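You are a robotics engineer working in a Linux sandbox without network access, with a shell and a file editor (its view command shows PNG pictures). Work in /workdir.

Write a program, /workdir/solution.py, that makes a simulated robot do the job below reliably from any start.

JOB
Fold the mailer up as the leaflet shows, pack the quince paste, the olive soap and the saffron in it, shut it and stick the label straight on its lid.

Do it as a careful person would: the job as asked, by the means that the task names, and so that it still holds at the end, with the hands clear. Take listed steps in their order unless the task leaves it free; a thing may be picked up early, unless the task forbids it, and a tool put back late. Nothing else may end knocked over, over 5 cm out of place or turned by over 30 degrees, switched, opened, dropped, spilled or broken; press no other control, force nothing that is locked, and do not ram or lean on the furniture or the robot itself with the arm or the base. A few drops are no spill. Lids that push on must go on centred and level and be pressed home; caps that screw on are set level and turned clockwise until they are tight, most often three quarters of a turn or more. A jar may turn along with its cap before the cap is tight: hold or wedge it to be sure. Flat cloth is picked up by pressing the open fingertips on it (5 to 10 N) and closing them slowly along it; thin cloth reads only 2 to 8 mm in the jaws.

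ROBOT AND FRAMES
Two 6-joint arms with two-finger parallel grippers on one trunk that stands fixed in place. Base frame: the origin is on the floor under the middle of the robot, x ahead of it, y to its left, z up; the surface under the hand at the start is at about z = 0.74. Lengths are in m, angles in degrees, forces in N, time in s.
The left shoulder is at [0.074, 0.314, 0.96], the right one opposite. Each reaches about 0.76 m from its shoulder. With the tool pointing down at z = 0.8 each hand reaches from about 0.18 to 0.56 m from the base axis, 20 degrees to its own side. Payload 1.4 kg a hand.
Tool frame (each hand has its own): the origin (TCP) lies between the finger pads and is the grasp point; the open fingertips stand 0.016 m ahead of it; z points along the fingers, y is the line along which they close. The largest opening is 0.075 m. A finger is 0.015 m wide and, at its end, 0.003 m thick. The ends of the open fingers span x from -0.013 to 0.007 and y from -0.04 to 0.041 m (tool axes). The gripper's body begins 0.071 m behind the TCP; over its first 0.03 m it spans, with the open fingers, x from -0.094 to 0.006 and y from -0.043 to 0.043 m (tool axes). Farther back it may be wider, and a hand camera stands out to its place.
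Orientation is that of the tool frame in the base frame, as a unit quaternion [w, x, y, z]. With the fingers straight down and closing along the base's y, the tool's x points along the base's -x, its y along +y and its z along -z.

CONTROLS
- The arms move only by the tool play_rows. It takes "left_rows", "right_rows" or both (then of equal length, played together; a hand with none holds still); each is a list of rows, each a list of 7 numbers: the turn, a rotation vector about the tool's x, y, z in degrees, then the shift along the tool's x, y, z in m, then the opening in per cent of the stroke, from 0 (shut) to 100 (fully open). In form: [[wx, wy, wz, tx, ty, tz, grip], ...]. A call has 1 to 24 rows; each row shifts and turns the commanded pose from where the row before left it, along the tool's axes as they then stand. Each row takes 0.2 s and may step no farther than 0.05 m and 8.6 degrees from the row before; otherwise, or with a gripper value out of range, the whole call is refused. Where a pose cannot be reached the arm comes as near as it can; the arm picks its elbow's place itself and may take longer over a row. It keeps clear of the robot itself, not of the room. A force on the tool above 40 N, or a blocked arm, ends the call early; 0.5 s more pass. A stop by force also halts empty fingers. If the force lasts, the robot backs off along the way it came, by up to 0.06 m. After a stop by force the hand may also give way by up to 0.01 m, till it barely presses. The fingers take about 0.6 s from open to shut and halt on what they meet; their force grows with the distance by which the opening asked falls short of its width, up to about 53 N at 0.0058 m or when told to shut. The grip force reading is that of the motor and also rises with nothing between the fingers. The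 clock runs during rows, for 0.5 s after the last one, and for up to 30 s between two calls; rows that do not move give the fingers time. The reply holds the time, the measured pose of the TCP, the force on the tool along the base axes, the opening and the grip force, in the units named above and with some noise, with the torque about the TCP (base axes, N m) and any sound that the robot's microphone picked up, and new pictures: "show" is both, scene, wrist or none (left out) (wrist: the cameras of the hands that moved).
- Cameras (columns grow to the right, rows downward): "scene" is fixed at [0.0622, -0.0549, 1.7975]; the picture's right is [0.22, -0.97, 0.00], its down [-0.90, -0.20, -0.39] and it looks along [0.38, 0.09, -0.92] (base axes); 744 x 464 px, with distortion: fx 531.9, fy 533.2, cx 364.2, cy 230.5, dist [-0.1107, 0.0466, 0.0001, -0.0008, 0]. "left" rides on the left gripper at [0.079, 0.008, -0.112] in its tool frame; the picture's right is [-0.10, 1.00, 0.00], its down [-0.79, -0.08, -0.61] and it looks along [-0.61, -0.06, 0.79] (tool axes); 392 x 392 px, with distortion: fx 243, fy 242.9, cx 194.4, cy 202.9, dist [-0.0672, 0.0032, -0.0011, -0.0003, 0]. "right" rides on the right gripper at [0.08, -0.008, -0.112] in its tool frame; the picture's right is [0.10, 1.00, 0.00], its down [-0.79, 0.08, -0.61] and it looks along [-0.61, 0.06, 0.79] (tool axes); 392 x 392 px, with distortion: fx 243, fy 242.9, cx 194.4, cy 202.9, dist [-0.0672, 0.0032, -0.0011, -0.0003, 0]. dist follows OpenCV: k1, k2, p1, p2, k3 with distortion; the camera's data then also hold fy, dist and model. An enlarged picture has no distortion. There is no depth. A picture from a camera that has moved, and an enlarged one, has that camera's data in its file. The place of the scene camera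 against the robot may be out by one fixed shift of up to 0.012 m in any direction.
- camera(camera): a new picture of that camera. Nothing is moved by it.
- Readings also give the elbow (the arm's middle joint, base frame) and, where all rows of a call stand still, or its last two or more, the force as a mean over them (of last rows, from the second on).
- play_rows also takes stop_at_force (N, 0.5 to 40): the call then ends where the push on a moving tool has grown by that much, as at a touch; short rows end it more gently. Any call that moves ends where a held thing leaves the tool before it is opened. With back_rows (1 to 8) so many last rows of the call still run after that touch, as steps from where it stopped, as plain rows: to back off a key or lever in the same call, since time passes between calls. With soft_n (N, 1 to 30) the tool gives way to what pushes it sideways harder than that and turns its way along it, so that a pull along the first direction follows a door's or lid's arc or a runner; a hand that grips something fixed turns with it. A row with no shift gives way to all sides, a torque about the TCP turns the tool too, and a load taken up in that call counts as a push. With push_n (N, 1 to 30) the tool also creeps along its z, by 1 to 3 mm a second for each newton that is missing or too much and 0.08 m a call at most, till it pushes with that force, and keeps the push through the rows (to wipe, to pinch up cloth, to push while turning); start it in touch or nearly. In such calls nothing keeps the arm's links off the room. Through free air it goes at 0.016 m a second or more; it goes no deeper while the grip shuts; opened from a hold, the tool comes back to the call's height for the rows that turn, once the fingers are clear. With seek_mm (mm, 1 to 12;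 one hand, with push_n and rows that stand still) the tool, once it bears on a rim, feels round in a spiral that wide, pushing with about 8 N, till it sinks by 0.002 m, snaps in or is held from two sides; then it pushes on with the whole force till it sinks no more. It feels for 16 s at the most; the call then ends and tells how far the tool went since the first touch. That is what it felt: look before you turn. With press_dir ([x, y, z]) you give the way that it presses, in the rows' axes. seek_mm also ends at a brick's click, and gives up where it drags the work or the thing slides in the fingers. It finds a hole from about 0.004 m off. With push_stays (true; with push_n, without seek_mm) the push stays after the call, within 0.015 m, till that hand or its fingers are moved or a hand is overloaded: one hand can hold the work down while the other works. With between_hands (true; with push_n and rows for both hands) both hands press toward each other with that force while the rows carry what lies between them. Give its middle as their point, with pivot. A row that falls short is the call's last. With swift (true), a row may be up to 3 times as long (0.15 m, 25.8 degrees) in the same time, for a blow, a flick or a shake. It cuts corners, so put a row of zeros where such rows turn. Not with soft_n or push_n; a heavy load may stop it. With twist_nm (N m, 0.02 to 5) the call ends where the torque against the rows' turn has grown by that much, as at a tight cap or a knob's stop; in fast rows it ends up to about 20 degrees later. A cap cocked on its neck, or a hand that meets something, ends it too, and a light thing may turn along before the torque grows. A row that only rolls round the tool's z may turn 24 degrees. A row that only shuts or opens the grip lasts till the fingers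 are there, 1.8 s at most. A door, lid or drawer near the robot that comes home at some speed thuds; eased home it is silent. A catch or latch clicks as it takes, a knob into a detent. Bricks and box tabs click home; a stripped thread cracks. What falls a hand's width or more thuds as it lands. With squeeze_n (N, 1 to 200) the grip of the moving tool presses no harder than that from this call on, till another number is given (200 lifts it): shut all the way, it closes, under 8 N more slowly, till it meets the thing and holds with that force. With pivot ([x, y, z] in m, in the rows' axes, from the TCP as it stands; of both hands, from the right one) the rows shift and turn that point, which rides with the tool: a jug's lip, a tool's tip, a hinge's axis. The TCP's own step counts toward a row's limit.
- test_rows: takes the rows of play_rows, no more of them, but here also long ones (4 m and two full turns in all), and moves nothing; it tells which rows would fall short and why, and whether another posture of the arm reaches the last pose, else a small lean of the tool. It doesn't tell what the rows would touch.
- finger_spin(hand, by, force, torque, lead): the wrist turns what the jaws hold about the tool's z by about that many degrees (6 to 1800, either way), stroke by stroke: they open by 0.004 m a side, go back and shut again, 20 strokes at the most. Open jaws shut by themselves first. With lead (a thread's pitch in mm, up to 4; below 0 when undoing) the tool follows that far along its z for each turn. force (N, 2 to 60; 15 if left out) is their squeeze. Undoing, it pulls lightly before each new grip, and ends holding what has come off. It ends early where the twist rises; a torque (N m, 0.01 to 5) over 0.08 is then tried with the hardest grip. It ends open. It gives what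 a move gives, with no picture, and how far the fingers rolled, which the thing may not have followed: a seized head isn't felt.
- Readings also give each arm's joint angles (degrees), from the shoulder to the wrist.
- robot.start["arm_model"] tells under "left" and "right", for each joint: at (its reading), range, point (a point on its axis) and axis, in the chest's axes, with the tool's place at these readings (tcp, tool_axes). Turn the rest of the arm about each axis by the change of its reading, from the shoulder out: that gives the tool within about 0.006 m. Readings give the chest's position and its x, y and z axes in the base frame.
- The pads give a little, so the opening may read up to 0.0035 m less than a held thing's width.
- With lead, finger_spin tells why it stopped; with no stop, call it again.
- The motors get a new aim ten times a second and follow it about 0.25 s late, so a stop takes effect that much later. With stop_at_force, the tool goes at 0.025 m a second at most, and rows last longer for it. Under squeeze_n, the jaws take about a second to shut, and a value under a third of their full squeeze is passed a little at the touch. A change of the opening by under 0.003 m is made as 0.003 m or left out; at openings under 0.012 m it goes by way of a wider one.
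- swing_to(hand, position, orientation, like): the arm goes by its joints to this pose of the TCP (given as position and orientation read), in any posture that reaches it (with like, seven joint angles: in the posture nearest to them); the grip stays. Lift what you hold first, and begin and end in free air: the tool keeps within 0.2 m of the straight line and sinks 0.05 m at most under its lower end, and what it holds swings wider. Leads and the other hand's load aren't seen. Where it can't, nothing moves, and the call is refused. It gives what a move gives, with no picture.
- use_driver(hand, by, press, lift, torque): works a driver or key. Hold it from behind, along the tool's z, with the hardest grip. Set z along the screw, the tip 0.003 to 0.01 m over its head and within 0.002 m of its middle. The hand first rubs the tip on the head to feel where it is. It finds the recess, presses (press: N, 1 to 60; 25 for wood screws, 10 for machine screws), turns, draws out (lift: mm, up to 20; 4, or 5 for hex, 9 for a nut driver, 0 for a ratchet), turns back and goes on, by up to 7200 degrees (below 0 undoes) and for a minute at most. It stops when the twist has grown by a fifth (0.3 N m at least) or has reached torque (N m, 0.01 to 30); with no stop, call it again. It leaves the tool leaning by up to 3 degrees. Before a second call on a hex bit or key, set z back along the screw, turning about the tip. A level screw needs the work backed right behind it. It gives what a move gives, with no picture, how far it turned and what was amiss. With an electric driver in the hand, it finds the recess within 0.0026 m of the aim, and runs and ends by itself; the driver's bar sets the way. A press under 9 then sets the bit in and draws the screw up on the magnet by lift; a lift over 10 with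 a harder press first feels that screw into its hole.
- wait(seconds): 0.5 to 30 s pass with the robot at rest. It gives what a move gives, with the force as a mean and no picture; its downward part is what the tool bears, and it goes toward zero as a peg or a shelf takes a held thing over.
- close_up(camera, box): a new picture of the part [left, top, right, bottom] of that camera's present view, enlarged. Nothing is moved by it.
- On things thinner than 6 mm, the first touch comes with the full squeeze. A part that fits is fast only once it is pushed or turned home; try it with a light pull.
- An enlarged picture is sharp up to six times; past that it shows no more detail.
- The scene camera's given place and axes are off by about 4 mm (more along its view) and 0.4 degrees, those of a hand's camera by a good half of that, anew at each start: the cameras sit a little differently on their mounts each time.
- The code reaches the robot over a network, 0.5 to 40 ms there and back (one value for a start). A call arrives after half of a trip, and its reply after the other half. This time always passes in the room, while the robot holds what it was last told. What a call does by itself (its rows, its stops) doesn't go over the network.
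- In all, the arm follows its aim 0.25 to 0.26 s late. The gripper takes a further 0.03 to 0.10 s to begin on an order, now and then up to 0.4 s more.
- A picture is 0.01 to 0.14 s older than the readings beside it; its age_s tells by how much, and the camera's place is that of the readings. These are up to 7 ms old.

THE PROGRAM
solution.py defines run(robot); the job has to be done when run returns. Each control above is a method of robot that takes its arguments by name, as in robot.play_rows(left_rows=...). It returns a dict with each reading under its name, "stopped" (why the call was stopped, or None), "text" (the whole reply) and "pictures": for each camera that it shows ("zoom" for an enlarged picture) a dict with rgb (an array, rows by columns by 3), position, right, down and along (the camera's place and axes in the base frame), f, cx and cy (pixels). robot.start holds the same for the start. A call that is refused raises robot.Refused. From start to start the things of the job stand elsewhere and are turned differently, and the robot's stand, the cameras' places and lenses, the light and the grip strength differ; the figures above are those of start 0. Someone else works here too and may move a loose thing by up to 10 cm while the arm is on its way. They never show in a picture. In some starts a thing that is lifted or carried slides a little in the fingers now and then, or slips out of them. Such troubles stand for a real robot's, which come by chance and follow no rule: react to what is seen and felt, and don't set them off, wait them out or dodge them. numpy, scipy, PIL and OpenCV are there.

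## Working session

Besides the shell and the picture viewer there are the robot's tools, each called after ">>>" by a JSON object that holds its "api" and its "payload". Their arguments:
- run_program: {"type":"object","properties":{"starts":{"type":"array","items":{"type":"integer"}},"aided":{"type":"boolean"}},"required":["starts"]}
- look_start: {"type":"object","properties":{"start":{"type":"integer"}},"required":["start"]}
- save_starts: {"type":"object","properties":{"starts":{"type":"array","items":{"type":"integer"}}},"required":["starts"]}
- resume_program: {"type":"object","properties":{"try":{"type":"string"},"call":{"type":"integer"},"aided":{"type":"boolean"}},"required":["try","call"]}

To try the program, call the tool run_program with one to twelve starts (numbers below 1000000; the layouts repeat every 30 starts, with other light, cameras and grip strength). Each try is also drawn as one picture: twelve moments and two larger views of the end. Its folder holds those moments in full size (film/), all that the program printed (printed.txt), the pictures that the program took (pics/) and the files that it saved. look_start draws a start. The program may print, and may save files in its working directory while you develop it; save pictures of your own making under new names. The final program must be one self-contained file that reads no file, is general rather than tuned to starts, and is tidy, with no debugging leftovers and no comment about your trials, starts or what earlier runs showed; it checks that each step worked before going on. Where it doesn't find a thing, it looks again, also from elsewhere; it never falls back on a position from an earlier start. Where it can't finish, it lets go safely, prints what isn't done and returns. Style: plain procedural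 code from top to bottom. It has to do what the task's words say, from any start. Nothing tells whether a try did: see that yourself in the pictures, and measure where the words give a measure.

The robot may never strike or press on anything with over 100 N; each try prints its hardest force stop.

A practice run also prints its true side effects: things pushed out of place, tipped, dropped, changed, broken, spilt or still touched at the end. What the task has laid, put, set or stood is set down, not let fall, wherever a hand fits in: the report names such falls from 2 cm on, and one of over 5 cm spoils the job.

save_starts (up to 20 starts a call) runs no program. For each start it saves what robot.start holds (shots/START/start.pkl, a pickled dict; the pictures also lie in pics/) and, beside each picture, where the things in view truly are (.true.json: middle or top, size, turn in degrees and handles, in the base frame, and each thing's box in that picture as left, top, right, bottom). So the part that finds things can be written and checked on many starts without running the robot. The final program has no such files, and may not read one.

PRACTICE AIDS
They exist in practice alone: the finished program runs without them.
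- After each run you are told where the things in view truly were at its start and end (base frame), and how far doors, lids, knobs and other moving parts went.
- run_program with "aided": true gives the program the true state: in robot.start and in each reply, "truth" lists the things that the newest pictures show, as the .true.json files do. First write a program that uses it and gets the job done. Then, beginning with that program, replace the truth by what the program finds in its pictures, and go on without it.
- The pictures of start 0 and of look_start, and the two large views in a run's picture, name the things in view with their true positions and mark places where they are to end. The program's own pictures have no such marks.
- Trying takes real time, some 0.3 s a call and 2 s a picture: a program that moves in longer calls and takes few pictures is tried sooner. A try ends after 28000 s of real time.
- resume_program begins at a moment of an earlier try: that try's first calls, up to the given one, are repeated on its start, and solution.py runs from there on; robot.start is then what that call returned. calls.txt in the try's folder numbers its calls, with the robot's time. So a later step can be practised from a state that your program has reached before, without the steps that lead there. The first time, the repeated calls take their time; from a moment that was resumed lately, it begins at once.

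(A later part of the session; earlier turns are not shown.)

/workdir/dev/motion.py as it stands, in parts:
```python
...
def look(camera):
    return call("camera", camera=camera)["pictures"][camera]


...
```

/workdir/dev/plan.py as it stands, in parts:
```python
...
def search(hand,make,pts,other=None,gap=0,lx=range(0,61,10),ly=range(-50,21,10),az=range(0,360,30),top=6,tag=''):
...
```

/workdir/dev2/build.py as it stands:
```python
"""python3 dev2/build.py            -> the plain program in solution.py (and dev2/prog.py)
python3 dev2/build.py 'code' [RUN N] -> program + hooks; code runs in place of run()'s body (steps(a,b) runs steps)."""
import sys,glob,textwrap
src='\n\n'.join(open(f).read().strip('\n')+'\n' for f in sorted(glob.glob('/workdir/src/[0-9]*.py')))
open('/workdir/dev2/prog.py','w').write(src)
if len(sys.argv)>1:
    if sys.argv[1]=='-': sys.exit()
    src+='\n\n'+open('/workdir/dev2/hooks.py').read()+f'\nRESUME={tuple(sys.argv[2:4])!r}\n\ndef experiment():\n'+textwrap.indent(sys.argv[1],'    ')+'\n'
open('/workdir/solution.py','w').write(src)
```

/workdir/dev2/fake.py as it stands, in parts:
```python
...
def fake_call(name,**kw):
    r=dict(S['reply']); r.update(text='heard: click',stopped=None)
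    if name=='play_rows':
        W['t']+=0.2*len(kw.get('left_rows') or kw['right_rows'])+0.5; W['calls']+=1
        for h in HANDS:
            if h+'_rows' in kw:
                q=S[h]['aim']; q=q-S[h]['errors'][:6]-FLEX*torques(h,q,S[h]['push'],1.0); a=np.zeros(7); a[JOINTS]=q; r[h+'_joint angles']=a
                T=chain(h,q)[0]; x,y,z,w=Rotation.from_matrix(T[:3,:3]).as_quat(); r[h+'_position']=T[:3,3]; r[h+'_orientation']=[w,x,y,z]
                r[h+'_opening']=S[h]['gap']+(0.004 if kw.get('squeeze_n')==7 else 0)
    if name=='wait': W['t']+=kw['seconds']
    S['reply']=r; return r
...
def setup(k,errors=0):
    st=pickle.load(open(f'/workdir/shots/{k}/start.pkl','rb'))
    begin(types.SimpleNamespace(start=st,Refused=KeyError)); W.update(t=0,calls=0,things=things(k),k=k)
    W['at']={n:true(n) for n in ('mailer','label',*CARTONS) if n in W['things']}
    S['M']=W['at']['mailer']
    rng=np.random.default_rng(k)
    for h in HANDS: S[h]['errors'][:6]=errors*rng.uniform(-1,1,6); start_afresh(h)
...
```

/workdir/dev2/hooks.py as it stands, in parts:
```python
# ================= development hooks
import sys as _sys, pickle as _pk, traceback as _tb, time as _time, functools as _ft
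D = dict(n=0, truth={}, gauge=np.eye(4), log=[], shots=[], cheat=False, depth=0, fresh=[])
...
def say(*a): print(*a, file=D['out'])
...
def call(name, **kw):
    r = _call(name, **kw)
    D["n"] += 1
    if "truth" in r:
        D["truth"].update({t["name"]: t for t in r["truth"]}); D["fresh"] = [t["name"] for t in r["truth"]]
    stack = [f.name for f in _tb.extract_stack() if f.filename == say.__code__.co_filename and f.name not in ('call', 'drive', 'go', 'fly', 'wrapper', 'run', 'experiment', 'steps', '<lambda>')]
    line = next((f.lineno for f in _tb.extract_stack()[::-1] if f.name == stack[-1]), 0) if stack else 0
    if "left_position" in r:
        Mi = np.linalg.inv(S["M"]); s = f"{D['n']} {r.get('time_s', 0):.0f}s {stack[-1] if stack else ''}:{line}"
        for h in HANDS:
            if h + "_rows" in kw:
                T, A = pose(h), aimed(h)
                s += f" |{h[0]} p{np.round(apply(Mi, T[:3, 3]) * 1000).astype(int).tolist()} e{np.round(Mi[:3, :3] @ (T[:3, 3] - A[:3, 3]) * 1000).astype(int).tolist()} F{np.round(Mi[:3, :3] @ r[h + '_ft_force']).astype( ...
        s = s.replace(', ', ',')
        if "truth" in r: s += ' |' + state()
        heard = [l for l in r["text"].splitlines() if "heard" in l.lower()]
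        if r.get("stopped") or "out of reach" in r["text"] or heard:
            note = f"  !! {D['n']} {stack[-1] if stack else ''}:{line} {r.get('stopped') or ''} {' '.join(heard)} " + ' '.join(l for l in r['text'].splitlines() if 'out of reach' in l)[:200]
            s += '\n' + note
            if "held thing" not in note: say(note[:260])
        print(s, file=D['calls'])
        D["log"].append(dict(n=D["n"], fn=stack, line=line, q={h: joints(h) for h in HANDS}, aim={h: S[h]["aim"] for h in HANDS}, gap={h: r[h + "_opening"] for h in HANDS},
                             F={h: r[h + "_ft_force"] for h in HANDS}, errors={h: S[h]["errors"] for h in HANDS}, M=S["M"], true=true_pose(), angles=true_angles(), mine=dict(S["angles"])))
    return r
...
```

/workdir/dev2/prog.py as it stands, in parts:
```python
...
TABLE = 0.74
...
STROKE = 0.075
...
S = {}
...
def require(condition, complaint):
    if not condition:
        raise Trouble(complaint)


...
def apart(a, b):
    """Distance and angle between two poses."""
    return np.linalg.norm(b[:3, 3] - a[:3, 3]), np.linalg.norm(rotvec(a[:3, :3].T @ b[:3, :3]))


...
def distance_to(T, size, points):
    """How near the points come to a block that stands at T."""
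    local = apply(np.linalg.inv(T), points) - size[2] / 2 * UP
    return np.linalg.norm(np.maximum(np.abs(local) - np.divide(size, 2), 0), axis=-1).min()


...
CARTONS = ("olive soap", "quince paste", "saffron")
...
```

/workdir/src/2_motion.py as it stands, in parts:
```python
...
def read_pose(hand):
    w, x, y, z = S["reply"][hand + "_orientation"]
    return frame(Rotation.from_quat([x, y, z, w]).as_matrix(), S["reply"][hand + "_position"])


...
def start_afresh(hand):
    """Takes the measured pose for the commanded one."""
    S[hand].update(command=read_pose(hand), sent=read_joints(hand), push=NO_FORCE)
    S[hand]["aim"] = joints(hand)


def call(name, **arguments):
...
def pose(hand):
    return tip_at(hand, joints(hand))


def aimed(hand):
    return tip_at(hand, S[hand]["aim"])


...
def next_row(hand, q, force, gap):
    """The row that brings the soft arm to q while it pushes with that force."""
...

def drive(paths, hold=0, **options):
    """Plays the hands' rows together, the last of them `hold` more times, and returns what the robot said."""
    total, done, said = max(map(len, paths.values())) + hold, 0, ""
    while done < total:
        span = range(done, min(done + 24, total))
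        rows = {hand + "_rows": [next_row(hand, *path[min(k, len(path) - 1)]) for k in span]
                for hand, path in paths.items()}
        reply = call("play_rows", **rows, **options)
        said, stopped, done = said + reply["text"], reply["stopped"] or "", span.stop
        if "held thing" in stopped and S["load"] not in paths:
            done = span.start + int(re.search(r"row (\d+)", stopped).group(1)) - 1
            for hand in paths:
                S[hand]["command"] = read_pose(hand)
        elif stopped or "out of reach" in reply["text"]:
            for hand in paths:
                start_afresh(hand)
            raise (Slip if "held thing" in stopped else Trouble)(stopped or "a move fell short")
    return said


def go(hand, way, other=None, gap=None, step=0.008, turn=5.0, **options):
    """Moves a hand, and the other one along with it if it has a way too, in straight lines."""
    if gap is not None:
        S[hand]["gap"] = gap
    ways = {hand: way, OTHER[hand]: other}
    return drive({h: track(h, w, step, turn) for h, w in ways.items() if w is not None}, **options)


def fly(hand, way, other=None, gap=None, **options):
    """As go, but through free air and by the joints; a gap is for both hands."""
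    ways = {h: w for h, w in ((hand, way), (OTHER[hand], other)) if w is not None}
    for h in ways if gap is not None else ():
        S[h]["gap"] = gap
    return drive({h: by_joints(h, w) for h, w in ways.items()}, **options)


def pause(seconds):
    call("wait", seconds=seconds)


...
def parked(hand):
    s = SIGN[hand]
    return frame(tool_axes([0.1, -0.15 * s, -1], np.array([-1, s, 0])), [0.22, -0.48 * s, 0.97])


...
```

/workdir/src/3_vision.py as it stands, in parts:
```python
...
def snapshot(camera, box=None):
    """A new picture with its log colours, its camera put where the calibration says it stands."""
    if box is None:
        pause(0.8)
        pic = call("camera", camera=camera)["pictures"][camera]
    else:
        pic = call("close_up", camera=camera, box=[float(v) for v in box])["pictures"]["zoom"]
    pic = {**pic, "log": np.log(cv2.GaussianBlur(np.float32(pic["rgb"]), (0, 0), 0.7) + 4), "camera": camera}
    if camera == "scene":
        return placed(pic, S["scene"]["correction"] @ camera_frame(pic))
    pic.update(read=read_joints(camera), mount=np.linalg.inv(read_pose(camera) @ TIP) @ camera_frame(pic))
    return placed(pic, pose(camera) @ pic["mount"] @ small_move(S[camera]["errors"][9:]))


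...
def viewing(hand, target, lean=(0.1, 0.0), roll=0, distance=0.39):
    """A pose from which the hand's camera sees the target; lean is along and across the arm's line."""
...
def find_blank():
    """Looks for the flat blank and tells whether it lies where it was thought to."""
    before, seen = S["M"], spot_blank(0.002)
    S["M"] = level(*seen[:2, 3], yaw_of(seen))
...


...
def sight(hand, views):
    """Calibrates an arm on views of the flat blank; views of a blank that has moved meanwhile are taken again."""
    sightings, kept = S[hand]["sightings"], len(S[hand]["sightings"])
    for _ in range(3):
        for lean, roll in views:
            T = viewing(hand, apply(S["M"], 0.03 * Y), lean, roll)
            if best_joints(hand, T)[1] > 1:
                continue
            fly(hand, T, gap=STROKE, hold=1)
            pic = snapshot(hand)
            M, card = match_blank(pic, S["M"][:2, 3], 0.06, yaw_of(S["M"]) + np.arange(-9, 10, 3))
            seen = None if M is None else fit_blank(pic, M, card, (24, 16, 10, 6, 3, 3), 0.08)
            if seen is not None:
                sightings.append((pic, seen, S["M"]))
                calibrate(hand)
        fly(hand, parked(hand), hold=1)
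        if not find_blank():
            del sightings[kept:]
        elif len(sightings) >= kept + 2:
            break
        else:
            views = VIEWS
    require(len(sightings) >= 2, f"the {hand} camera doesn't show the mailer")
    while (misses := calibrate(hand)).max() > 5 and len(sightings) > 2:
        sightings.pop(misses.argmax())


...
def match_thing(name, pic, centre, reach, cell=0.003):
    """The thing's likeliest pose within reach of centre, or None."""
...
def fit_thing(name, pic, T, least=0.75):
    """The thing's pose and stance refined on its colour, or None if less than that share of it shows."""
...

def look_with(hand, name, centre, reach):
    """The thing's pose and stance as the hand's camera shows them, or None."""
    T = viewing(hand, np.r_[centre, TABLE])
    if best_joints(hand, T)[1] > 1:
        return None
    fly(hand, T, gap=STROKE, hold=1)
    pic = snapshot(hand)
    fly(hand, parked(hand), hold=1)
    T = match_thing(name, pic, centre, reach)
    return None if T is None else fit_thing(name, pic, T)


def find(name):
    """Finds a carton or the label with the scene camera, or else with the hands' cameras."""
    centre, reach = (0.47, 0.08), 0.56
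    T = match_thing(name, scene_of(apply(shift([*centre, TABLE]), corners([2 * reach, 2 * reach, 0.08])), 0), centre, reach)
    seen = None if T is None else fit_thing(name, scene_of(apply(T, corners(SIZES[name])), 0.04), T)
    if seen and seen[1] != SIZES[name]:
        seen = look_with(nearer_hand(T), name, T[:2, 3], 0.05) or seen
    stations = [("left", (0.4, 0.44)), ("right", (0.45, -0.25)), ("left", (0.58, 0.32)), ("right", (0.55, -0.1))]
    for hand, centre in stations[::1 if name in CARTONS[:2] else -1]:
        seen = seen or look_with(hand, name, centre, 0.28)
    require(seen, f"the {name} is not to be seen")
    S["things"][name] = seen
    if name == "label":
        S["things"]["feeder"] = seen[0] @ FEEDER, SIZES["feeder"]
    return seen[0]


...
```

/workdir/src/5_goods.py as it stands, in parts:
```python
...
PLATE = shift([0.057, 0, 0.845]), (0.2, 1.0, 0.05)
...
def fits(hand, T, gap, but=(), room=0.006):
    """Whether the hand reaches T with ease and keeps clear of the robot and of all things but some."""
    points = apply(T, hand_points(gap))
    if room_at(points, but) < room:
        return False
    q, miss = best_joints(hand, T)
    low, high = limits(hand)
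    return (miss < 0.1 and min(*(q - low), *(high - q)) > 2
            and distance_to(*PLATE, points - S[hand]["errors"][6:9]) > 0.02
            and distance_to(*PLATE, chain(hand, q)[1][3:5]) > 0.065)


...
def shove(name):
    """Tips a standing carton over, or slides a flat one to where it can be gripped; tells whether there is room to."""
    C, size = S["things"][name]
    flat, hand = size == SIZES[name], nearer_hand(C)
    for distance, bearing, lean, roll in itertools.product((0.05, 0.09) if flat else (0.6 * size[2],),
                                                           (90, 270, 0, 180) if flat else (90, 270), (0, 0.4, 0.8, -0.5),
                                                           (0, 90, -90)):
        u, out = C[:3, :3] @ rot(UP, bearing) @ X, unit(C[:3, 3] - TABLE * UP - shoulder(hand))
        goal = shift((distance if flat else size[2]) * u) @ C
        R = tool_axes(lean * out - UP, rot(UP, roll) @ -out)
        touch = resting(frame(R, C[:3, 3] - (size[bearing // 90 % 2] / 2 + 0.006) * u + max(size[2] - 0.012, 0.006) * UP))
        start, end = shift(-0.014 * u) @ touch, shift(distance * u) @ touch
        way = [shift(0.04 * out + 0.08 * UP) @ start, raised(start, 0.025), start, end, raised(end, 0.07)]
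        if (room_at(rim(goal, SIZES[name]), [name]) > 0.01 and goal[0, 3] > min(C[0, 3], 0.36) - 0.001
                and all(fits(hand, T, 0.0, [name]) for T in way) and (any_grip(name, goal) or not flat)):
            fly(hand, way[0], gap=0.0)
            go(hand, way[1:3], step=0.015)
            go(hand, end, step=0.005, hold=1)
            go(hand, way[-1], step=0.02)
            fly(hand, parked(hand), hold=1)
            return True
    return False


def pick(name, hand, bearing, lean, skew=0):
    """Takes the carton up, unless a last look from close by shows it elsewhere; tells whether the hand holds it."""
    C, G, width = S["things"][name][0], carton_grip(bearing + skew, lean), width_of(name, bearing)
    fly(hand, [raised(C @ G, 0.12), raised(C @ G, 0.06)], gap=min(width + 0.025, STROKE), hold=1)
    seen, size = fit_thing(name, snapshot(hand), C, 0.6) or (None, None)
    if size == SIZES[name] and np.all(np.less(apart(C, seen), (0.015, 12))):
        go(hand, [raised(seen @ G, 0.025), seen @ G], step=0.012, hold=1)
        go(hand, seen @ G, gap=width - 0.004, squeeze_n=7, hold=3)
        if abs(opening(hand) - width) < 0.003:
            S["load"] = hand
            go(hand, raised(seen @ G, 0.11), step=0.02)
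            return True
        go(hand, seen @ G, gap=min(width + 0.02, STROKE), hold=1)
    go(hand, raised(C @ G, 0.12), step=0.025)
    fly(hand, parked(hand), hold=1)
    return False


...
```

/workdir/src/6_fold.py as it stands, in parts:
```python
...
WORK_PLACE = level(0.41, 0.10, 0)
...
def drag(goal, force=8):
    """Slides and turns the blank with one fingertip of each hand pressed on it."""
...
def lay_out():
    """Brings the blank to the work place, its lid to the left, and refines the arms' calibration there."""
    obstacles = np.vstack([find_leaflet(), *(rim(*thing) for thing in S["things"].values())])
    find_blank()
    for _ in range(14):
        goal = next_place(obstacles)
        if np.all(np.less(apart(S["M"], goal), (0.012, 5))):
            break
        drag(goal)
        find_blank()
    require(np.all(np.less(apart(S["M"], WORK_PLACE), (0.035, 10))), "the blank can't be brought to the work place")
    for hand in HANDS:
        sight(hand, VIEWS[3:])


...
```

View /tmp/z.png

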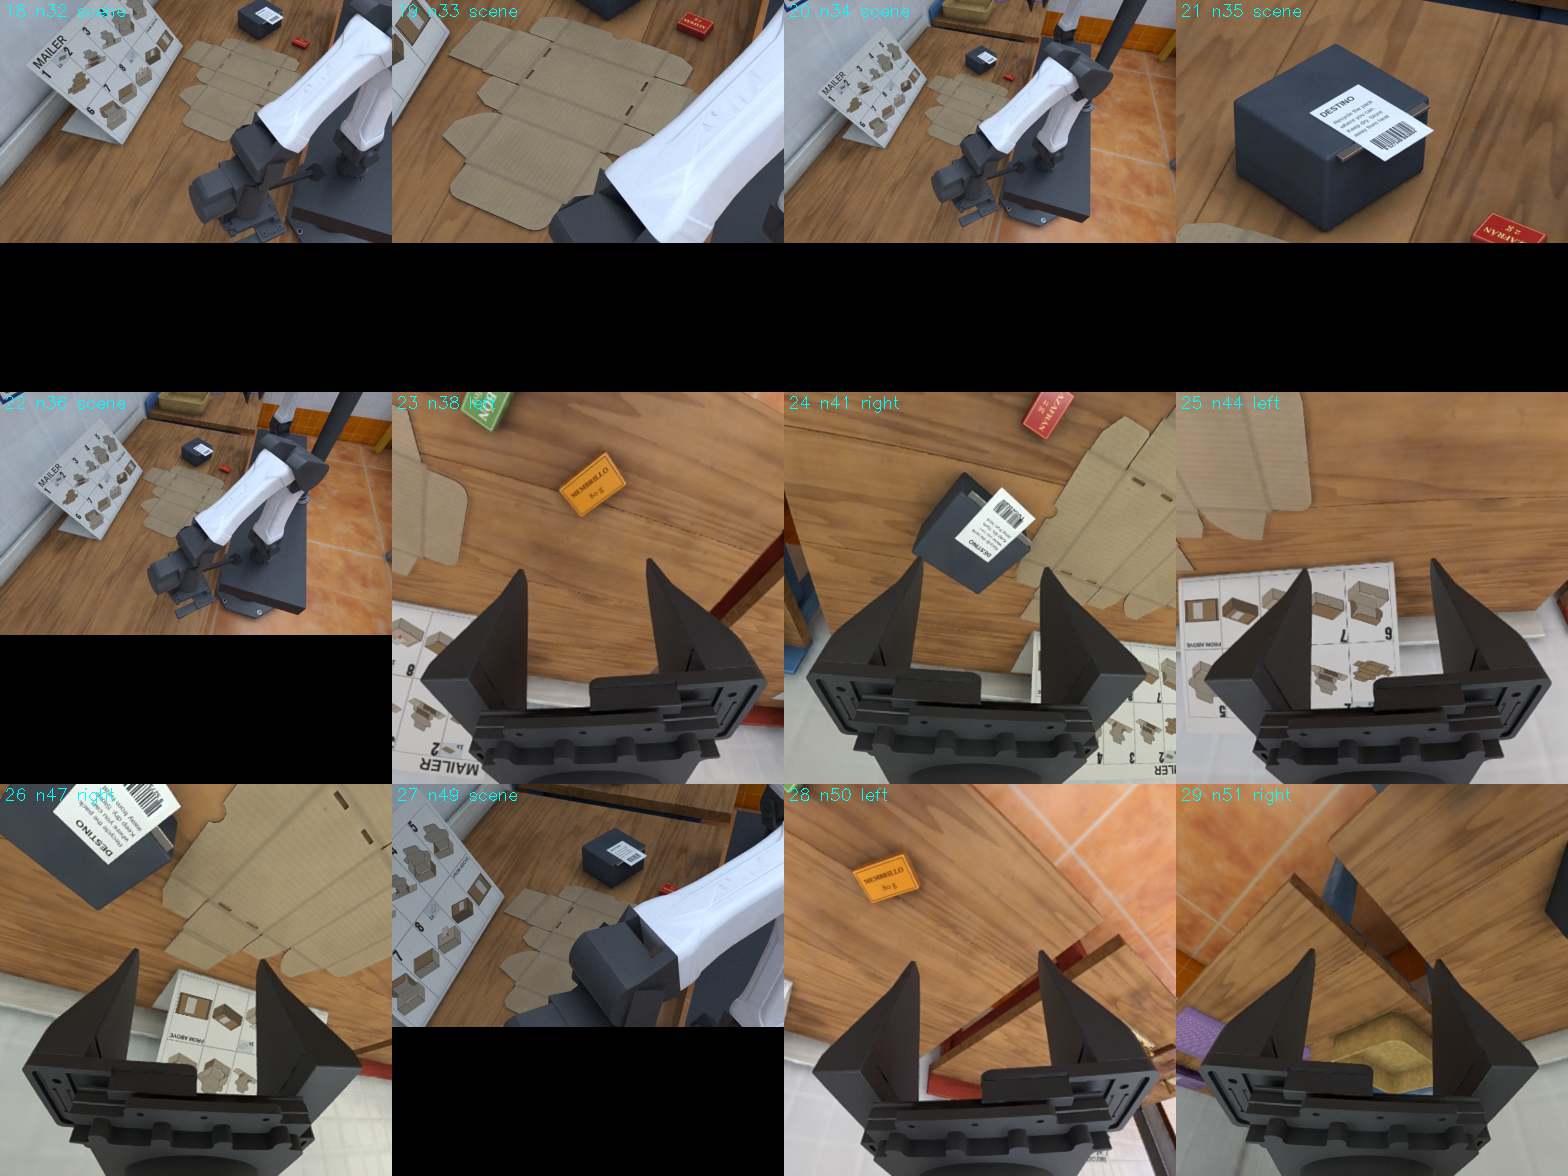

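```bash
cd /workdir; python3 - <<'EOF'
p='/workdir/src/2_motion.py'; s=open(p).read()
a=s.index('def drive('); b=s.index('def go(')
s=s[:a]+'''def drive(paths, hold=0, **options):
    """Plays the hands' rows together, the last of them `hold` more times, and returns what the robot said.

    The forces are eased where the robot would take them for a block or for a move against its own body.
    """
    total, done, said, ease = max(map(len, paths.values())) + hold, 0, "", 1.0
    while done < total:
        span, before = range(done, min(done + 24, total)), {hand: dict(S[hand]) for hand in paths}
        rows = {hand + "_rows": [next_row(hand, q, ease * force, gap)
                                 for q, force, gap in (path[min(k, len(path) - 1)] for k in span)]
                for hand, path in paths.items()}
        verdict = call("test_rows", **rows)["text"]
        if "fall short" in verdict:
            for hand in paths:
                S[hand].update(before[hand])
            ease -= 0.15
            require(ease > 0.3, verdict)
            continue
        reply = call("play_rows", **rows, **options)
        said, stopped, done = said + reply["text"], reply["stopped"] or "", span.stop
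        on_course = all(apart(pose(hand), aimed(hand))[0] < 0.02 for hand in paths)
        if "held thing" in stopped and S["load"] not in paths or "blocked" in stopped and on_course and ease > 0.6:
            done = span.start + int(re.search(r"row (\\d+)", stopped).group(1)) - 1
            if "blocked" in stopped:
                total, ease = total + 2, ease - 0.15
            for hand in paths:
                S[hand]["command"] = read_pose(hand)
        elif stopped or "out of reach" in reply["text"]:
            for hand in paths:
                start_afresh(hand)
            raise (Slip if "held thing" in stopped else Trouble)(stopped or "a move fell short")
    return said


'''+s[b:]
open(p,'w').write(s)

p='/workdir/src/3_vision.py'; s=open(p).read()
a=s.index('def look_with('); b=s.index('def find(')
s=s[:a]+'''def look_with(hand, name, centre, reach):
    """The thing's pose and stance as the hand's camera shows them, or None; a glimpse of it earns a closer look."""
    seen = None
    for _ in range(2):
        views = [viewing(hand, np.r_[centre, TABLE], (lean, 0), roll) for lean in (0.1, -0.2, 0.4) for roll in (0, 70)]
        view = next((T for T in views if fits(hand, T, STROKE)), None)
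        if view is None:
            break
        fly(hand, view, gap=STROKE)
        pic = snapshot(hand)
        T = match_thing(name, pic, centre, reach)
        seen = None if T is None else fit_thing(name, pic, T)
        if seen or T is None:
            break
        centre, reach = T[:2, 3], 0.06
    fly(hand, parked(hand), hold=1)
    return seen


'''+s[b:]
s=s.replace('''    stations = [("left", (0.4, 0.44)), ("right", (0.45, -0.25)), ("left", (0.58, 0.32)), ("right", (0.55, -0.1))]
    for hand, centre in stations[::1 if name in CARTONS[:2] else -1]:
        seen = seen or look_with(hand, name, centre, 0.28)
''','''    stations = [(0.38, 0.44), (0.56, 0.36), (0.3, 0.22), (0.3, -0.1), (0.55, -0.15), (0.4, -0.28)]
    known = [S["things"][name][0][:2, 3]] if name in S["things"] else []
    for centre in known + stations[::1 if name in CARTONS[:2] else -1]:
        seen = seen or look_with("left" if centre[1] > 0.05 else "right", name, centre, 0.28)
''')
s=s.replace('''            fly(hand, T, gap=STROKE, hold=1)
            pic = snapshot(hand)
            M, card''','''            fly(hand, T, gap=STROKE)
            pic = snapshot(hand)
            M, card''')
s=s.replace('''        pause(0.8)
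''','''        pause(1)
''')
open(p,'w').write(s)

p='/workdir/src/5_goods.py'; s=open(p).read()
s=s.replace("(0, 0.4, 0.8, -0.5),","(0, 0.4, 0.8, -0.4, -0.7),")
s=s.replace('''gap=min(width + 0.025, STROKE), hold=1)
    seen, size''','''gap=min(width + 0.025, STROKE))
    seen, size''')
s=s.replace('''            and distance_to(*PLATE, points - S[hand]["errors"][6:9]) > 0.02''','''            and distance_to(*PLATE, points - S[hand]["errors"][6:9]) > 0.03''')
open(p,'w').write(s)

p='/workdir/src/6_fold.py'; s=open(p).read()
s=s.replace('''        if np.all(np.less(apart(S["M"], goal), (0.012, 5))):
            break
        drag(goal)
        find_blank()
''','''        if np.all(np.less(apart(S["M"], goal), (0.015, 8))):
            break
        drag(goal)
        if find_blank() and np.all(np.less(apart(S["M"], WORK_PLACE), (0.03, 10))):
            break
''')
open(p,'w').write(s)
p='/workdir/dev2/fake.py'; s=open(p).read()
s=s.replace("    r=dict(S['reply']); r.update(","    if name=='test_rows': return dict(text='ok')\n    r=dict(S['reply']); r.update(")
open(p,'w').write(s)
p='/workdir/dev2/hooks.py'; s=open(p).read()
s=s.replace('''    D["n"] += 1
''','''    D["n"] += 1
    if name == "test_rows":
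        if "fall short" in r["text"]: say(f"  ?? {D['n']} {[f.name + ':' + str(f.lineno) for f in _tb.extract_stack()[-5:-2]]} " + _re.sub(r"(, \\d+)+ ", "..", r["text"])[:200])
        return r
''').replace("import sys as _sys,","import re as _re, sys as _sys,")
open(p,'w').write(s)
EOF
python3 dev2/build.py -; python3 dev2/fake.py "range(30)" 1 3 3.5 | cut -c1-220 | grep -i "trouble\|error\|shove"
python3 - <<'EOF'
import sys; sys.path[:0]=['/workdir/dev2','/workdir/dev']
from fake import *
setup(15)
for c in [(0.38, 0.44), (0.56, 0.36), (0.3, 0.22), (0.3, -0.1), (0.55, -0.15), (0.4, -0.28),(0.264,0.285),(0.22,0.32),(0.25,-0.2)]:
    hand="left" if c[1]>0.05 else "right"
    print(c,[int(fits(hand,viewing(hand,np.r_[c,TABLE],(l,0),r),STROKE)) for l in (0.1,-0.2,0.4) for r in (0,70)])
EOF
```

```text
25  59 90 calls 37 views [3, 3, 3, 3] drags 2 [('olive soap', ('left', 0, 20), [0.38, 0.49]), ('shove', 'quince paste', True), ('quince paste', ('left', 0, 20), [0.48, 0.49])] cpu 1
(0.38, 0.44) [1, 1, 0, 0, 1, 1]
(0.56, 0.36) [1, 1, 0, 0, 1, 1]
(0.3, 0.22) [1, 1, 0, 0, 0, 1]
(0.3, -0.1) [1, 1, 0, 0, 0, 1]
(0.55, -0.15) [1, 1, 0, 0, 1, 1]
(0.4, -0.28) [1, 1, 0, 0, 1, 1]
(0.264, 0.285) [1, 1, 0, 0, 0, 1]
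(0.22, 0.32) [0, 1, 0, 0, 0, 0]
(0.25, -0.2) [1, 1, 0, 0, 0, 1]
```

```bash
cd /workdir; python3 - <<'EOF'
p='/workdir/src/3_vision.py'; s=open(p).read()
s=s.replace('''[viewing(hand, np.r_[centre, TABLE], (lean, 0), roll) for lean in (0.1, -0.2, 0.4) for roll in (0, 70)]''','''[viewing(hand, np.r_[centre, TABLE], roll=roll) for roll in (0, 70)]''')
open(p,'w').write(s)
EOF
python3 dev2/build.py 'steps(0,12,cheat=True)'
```

```text
(no output)
```

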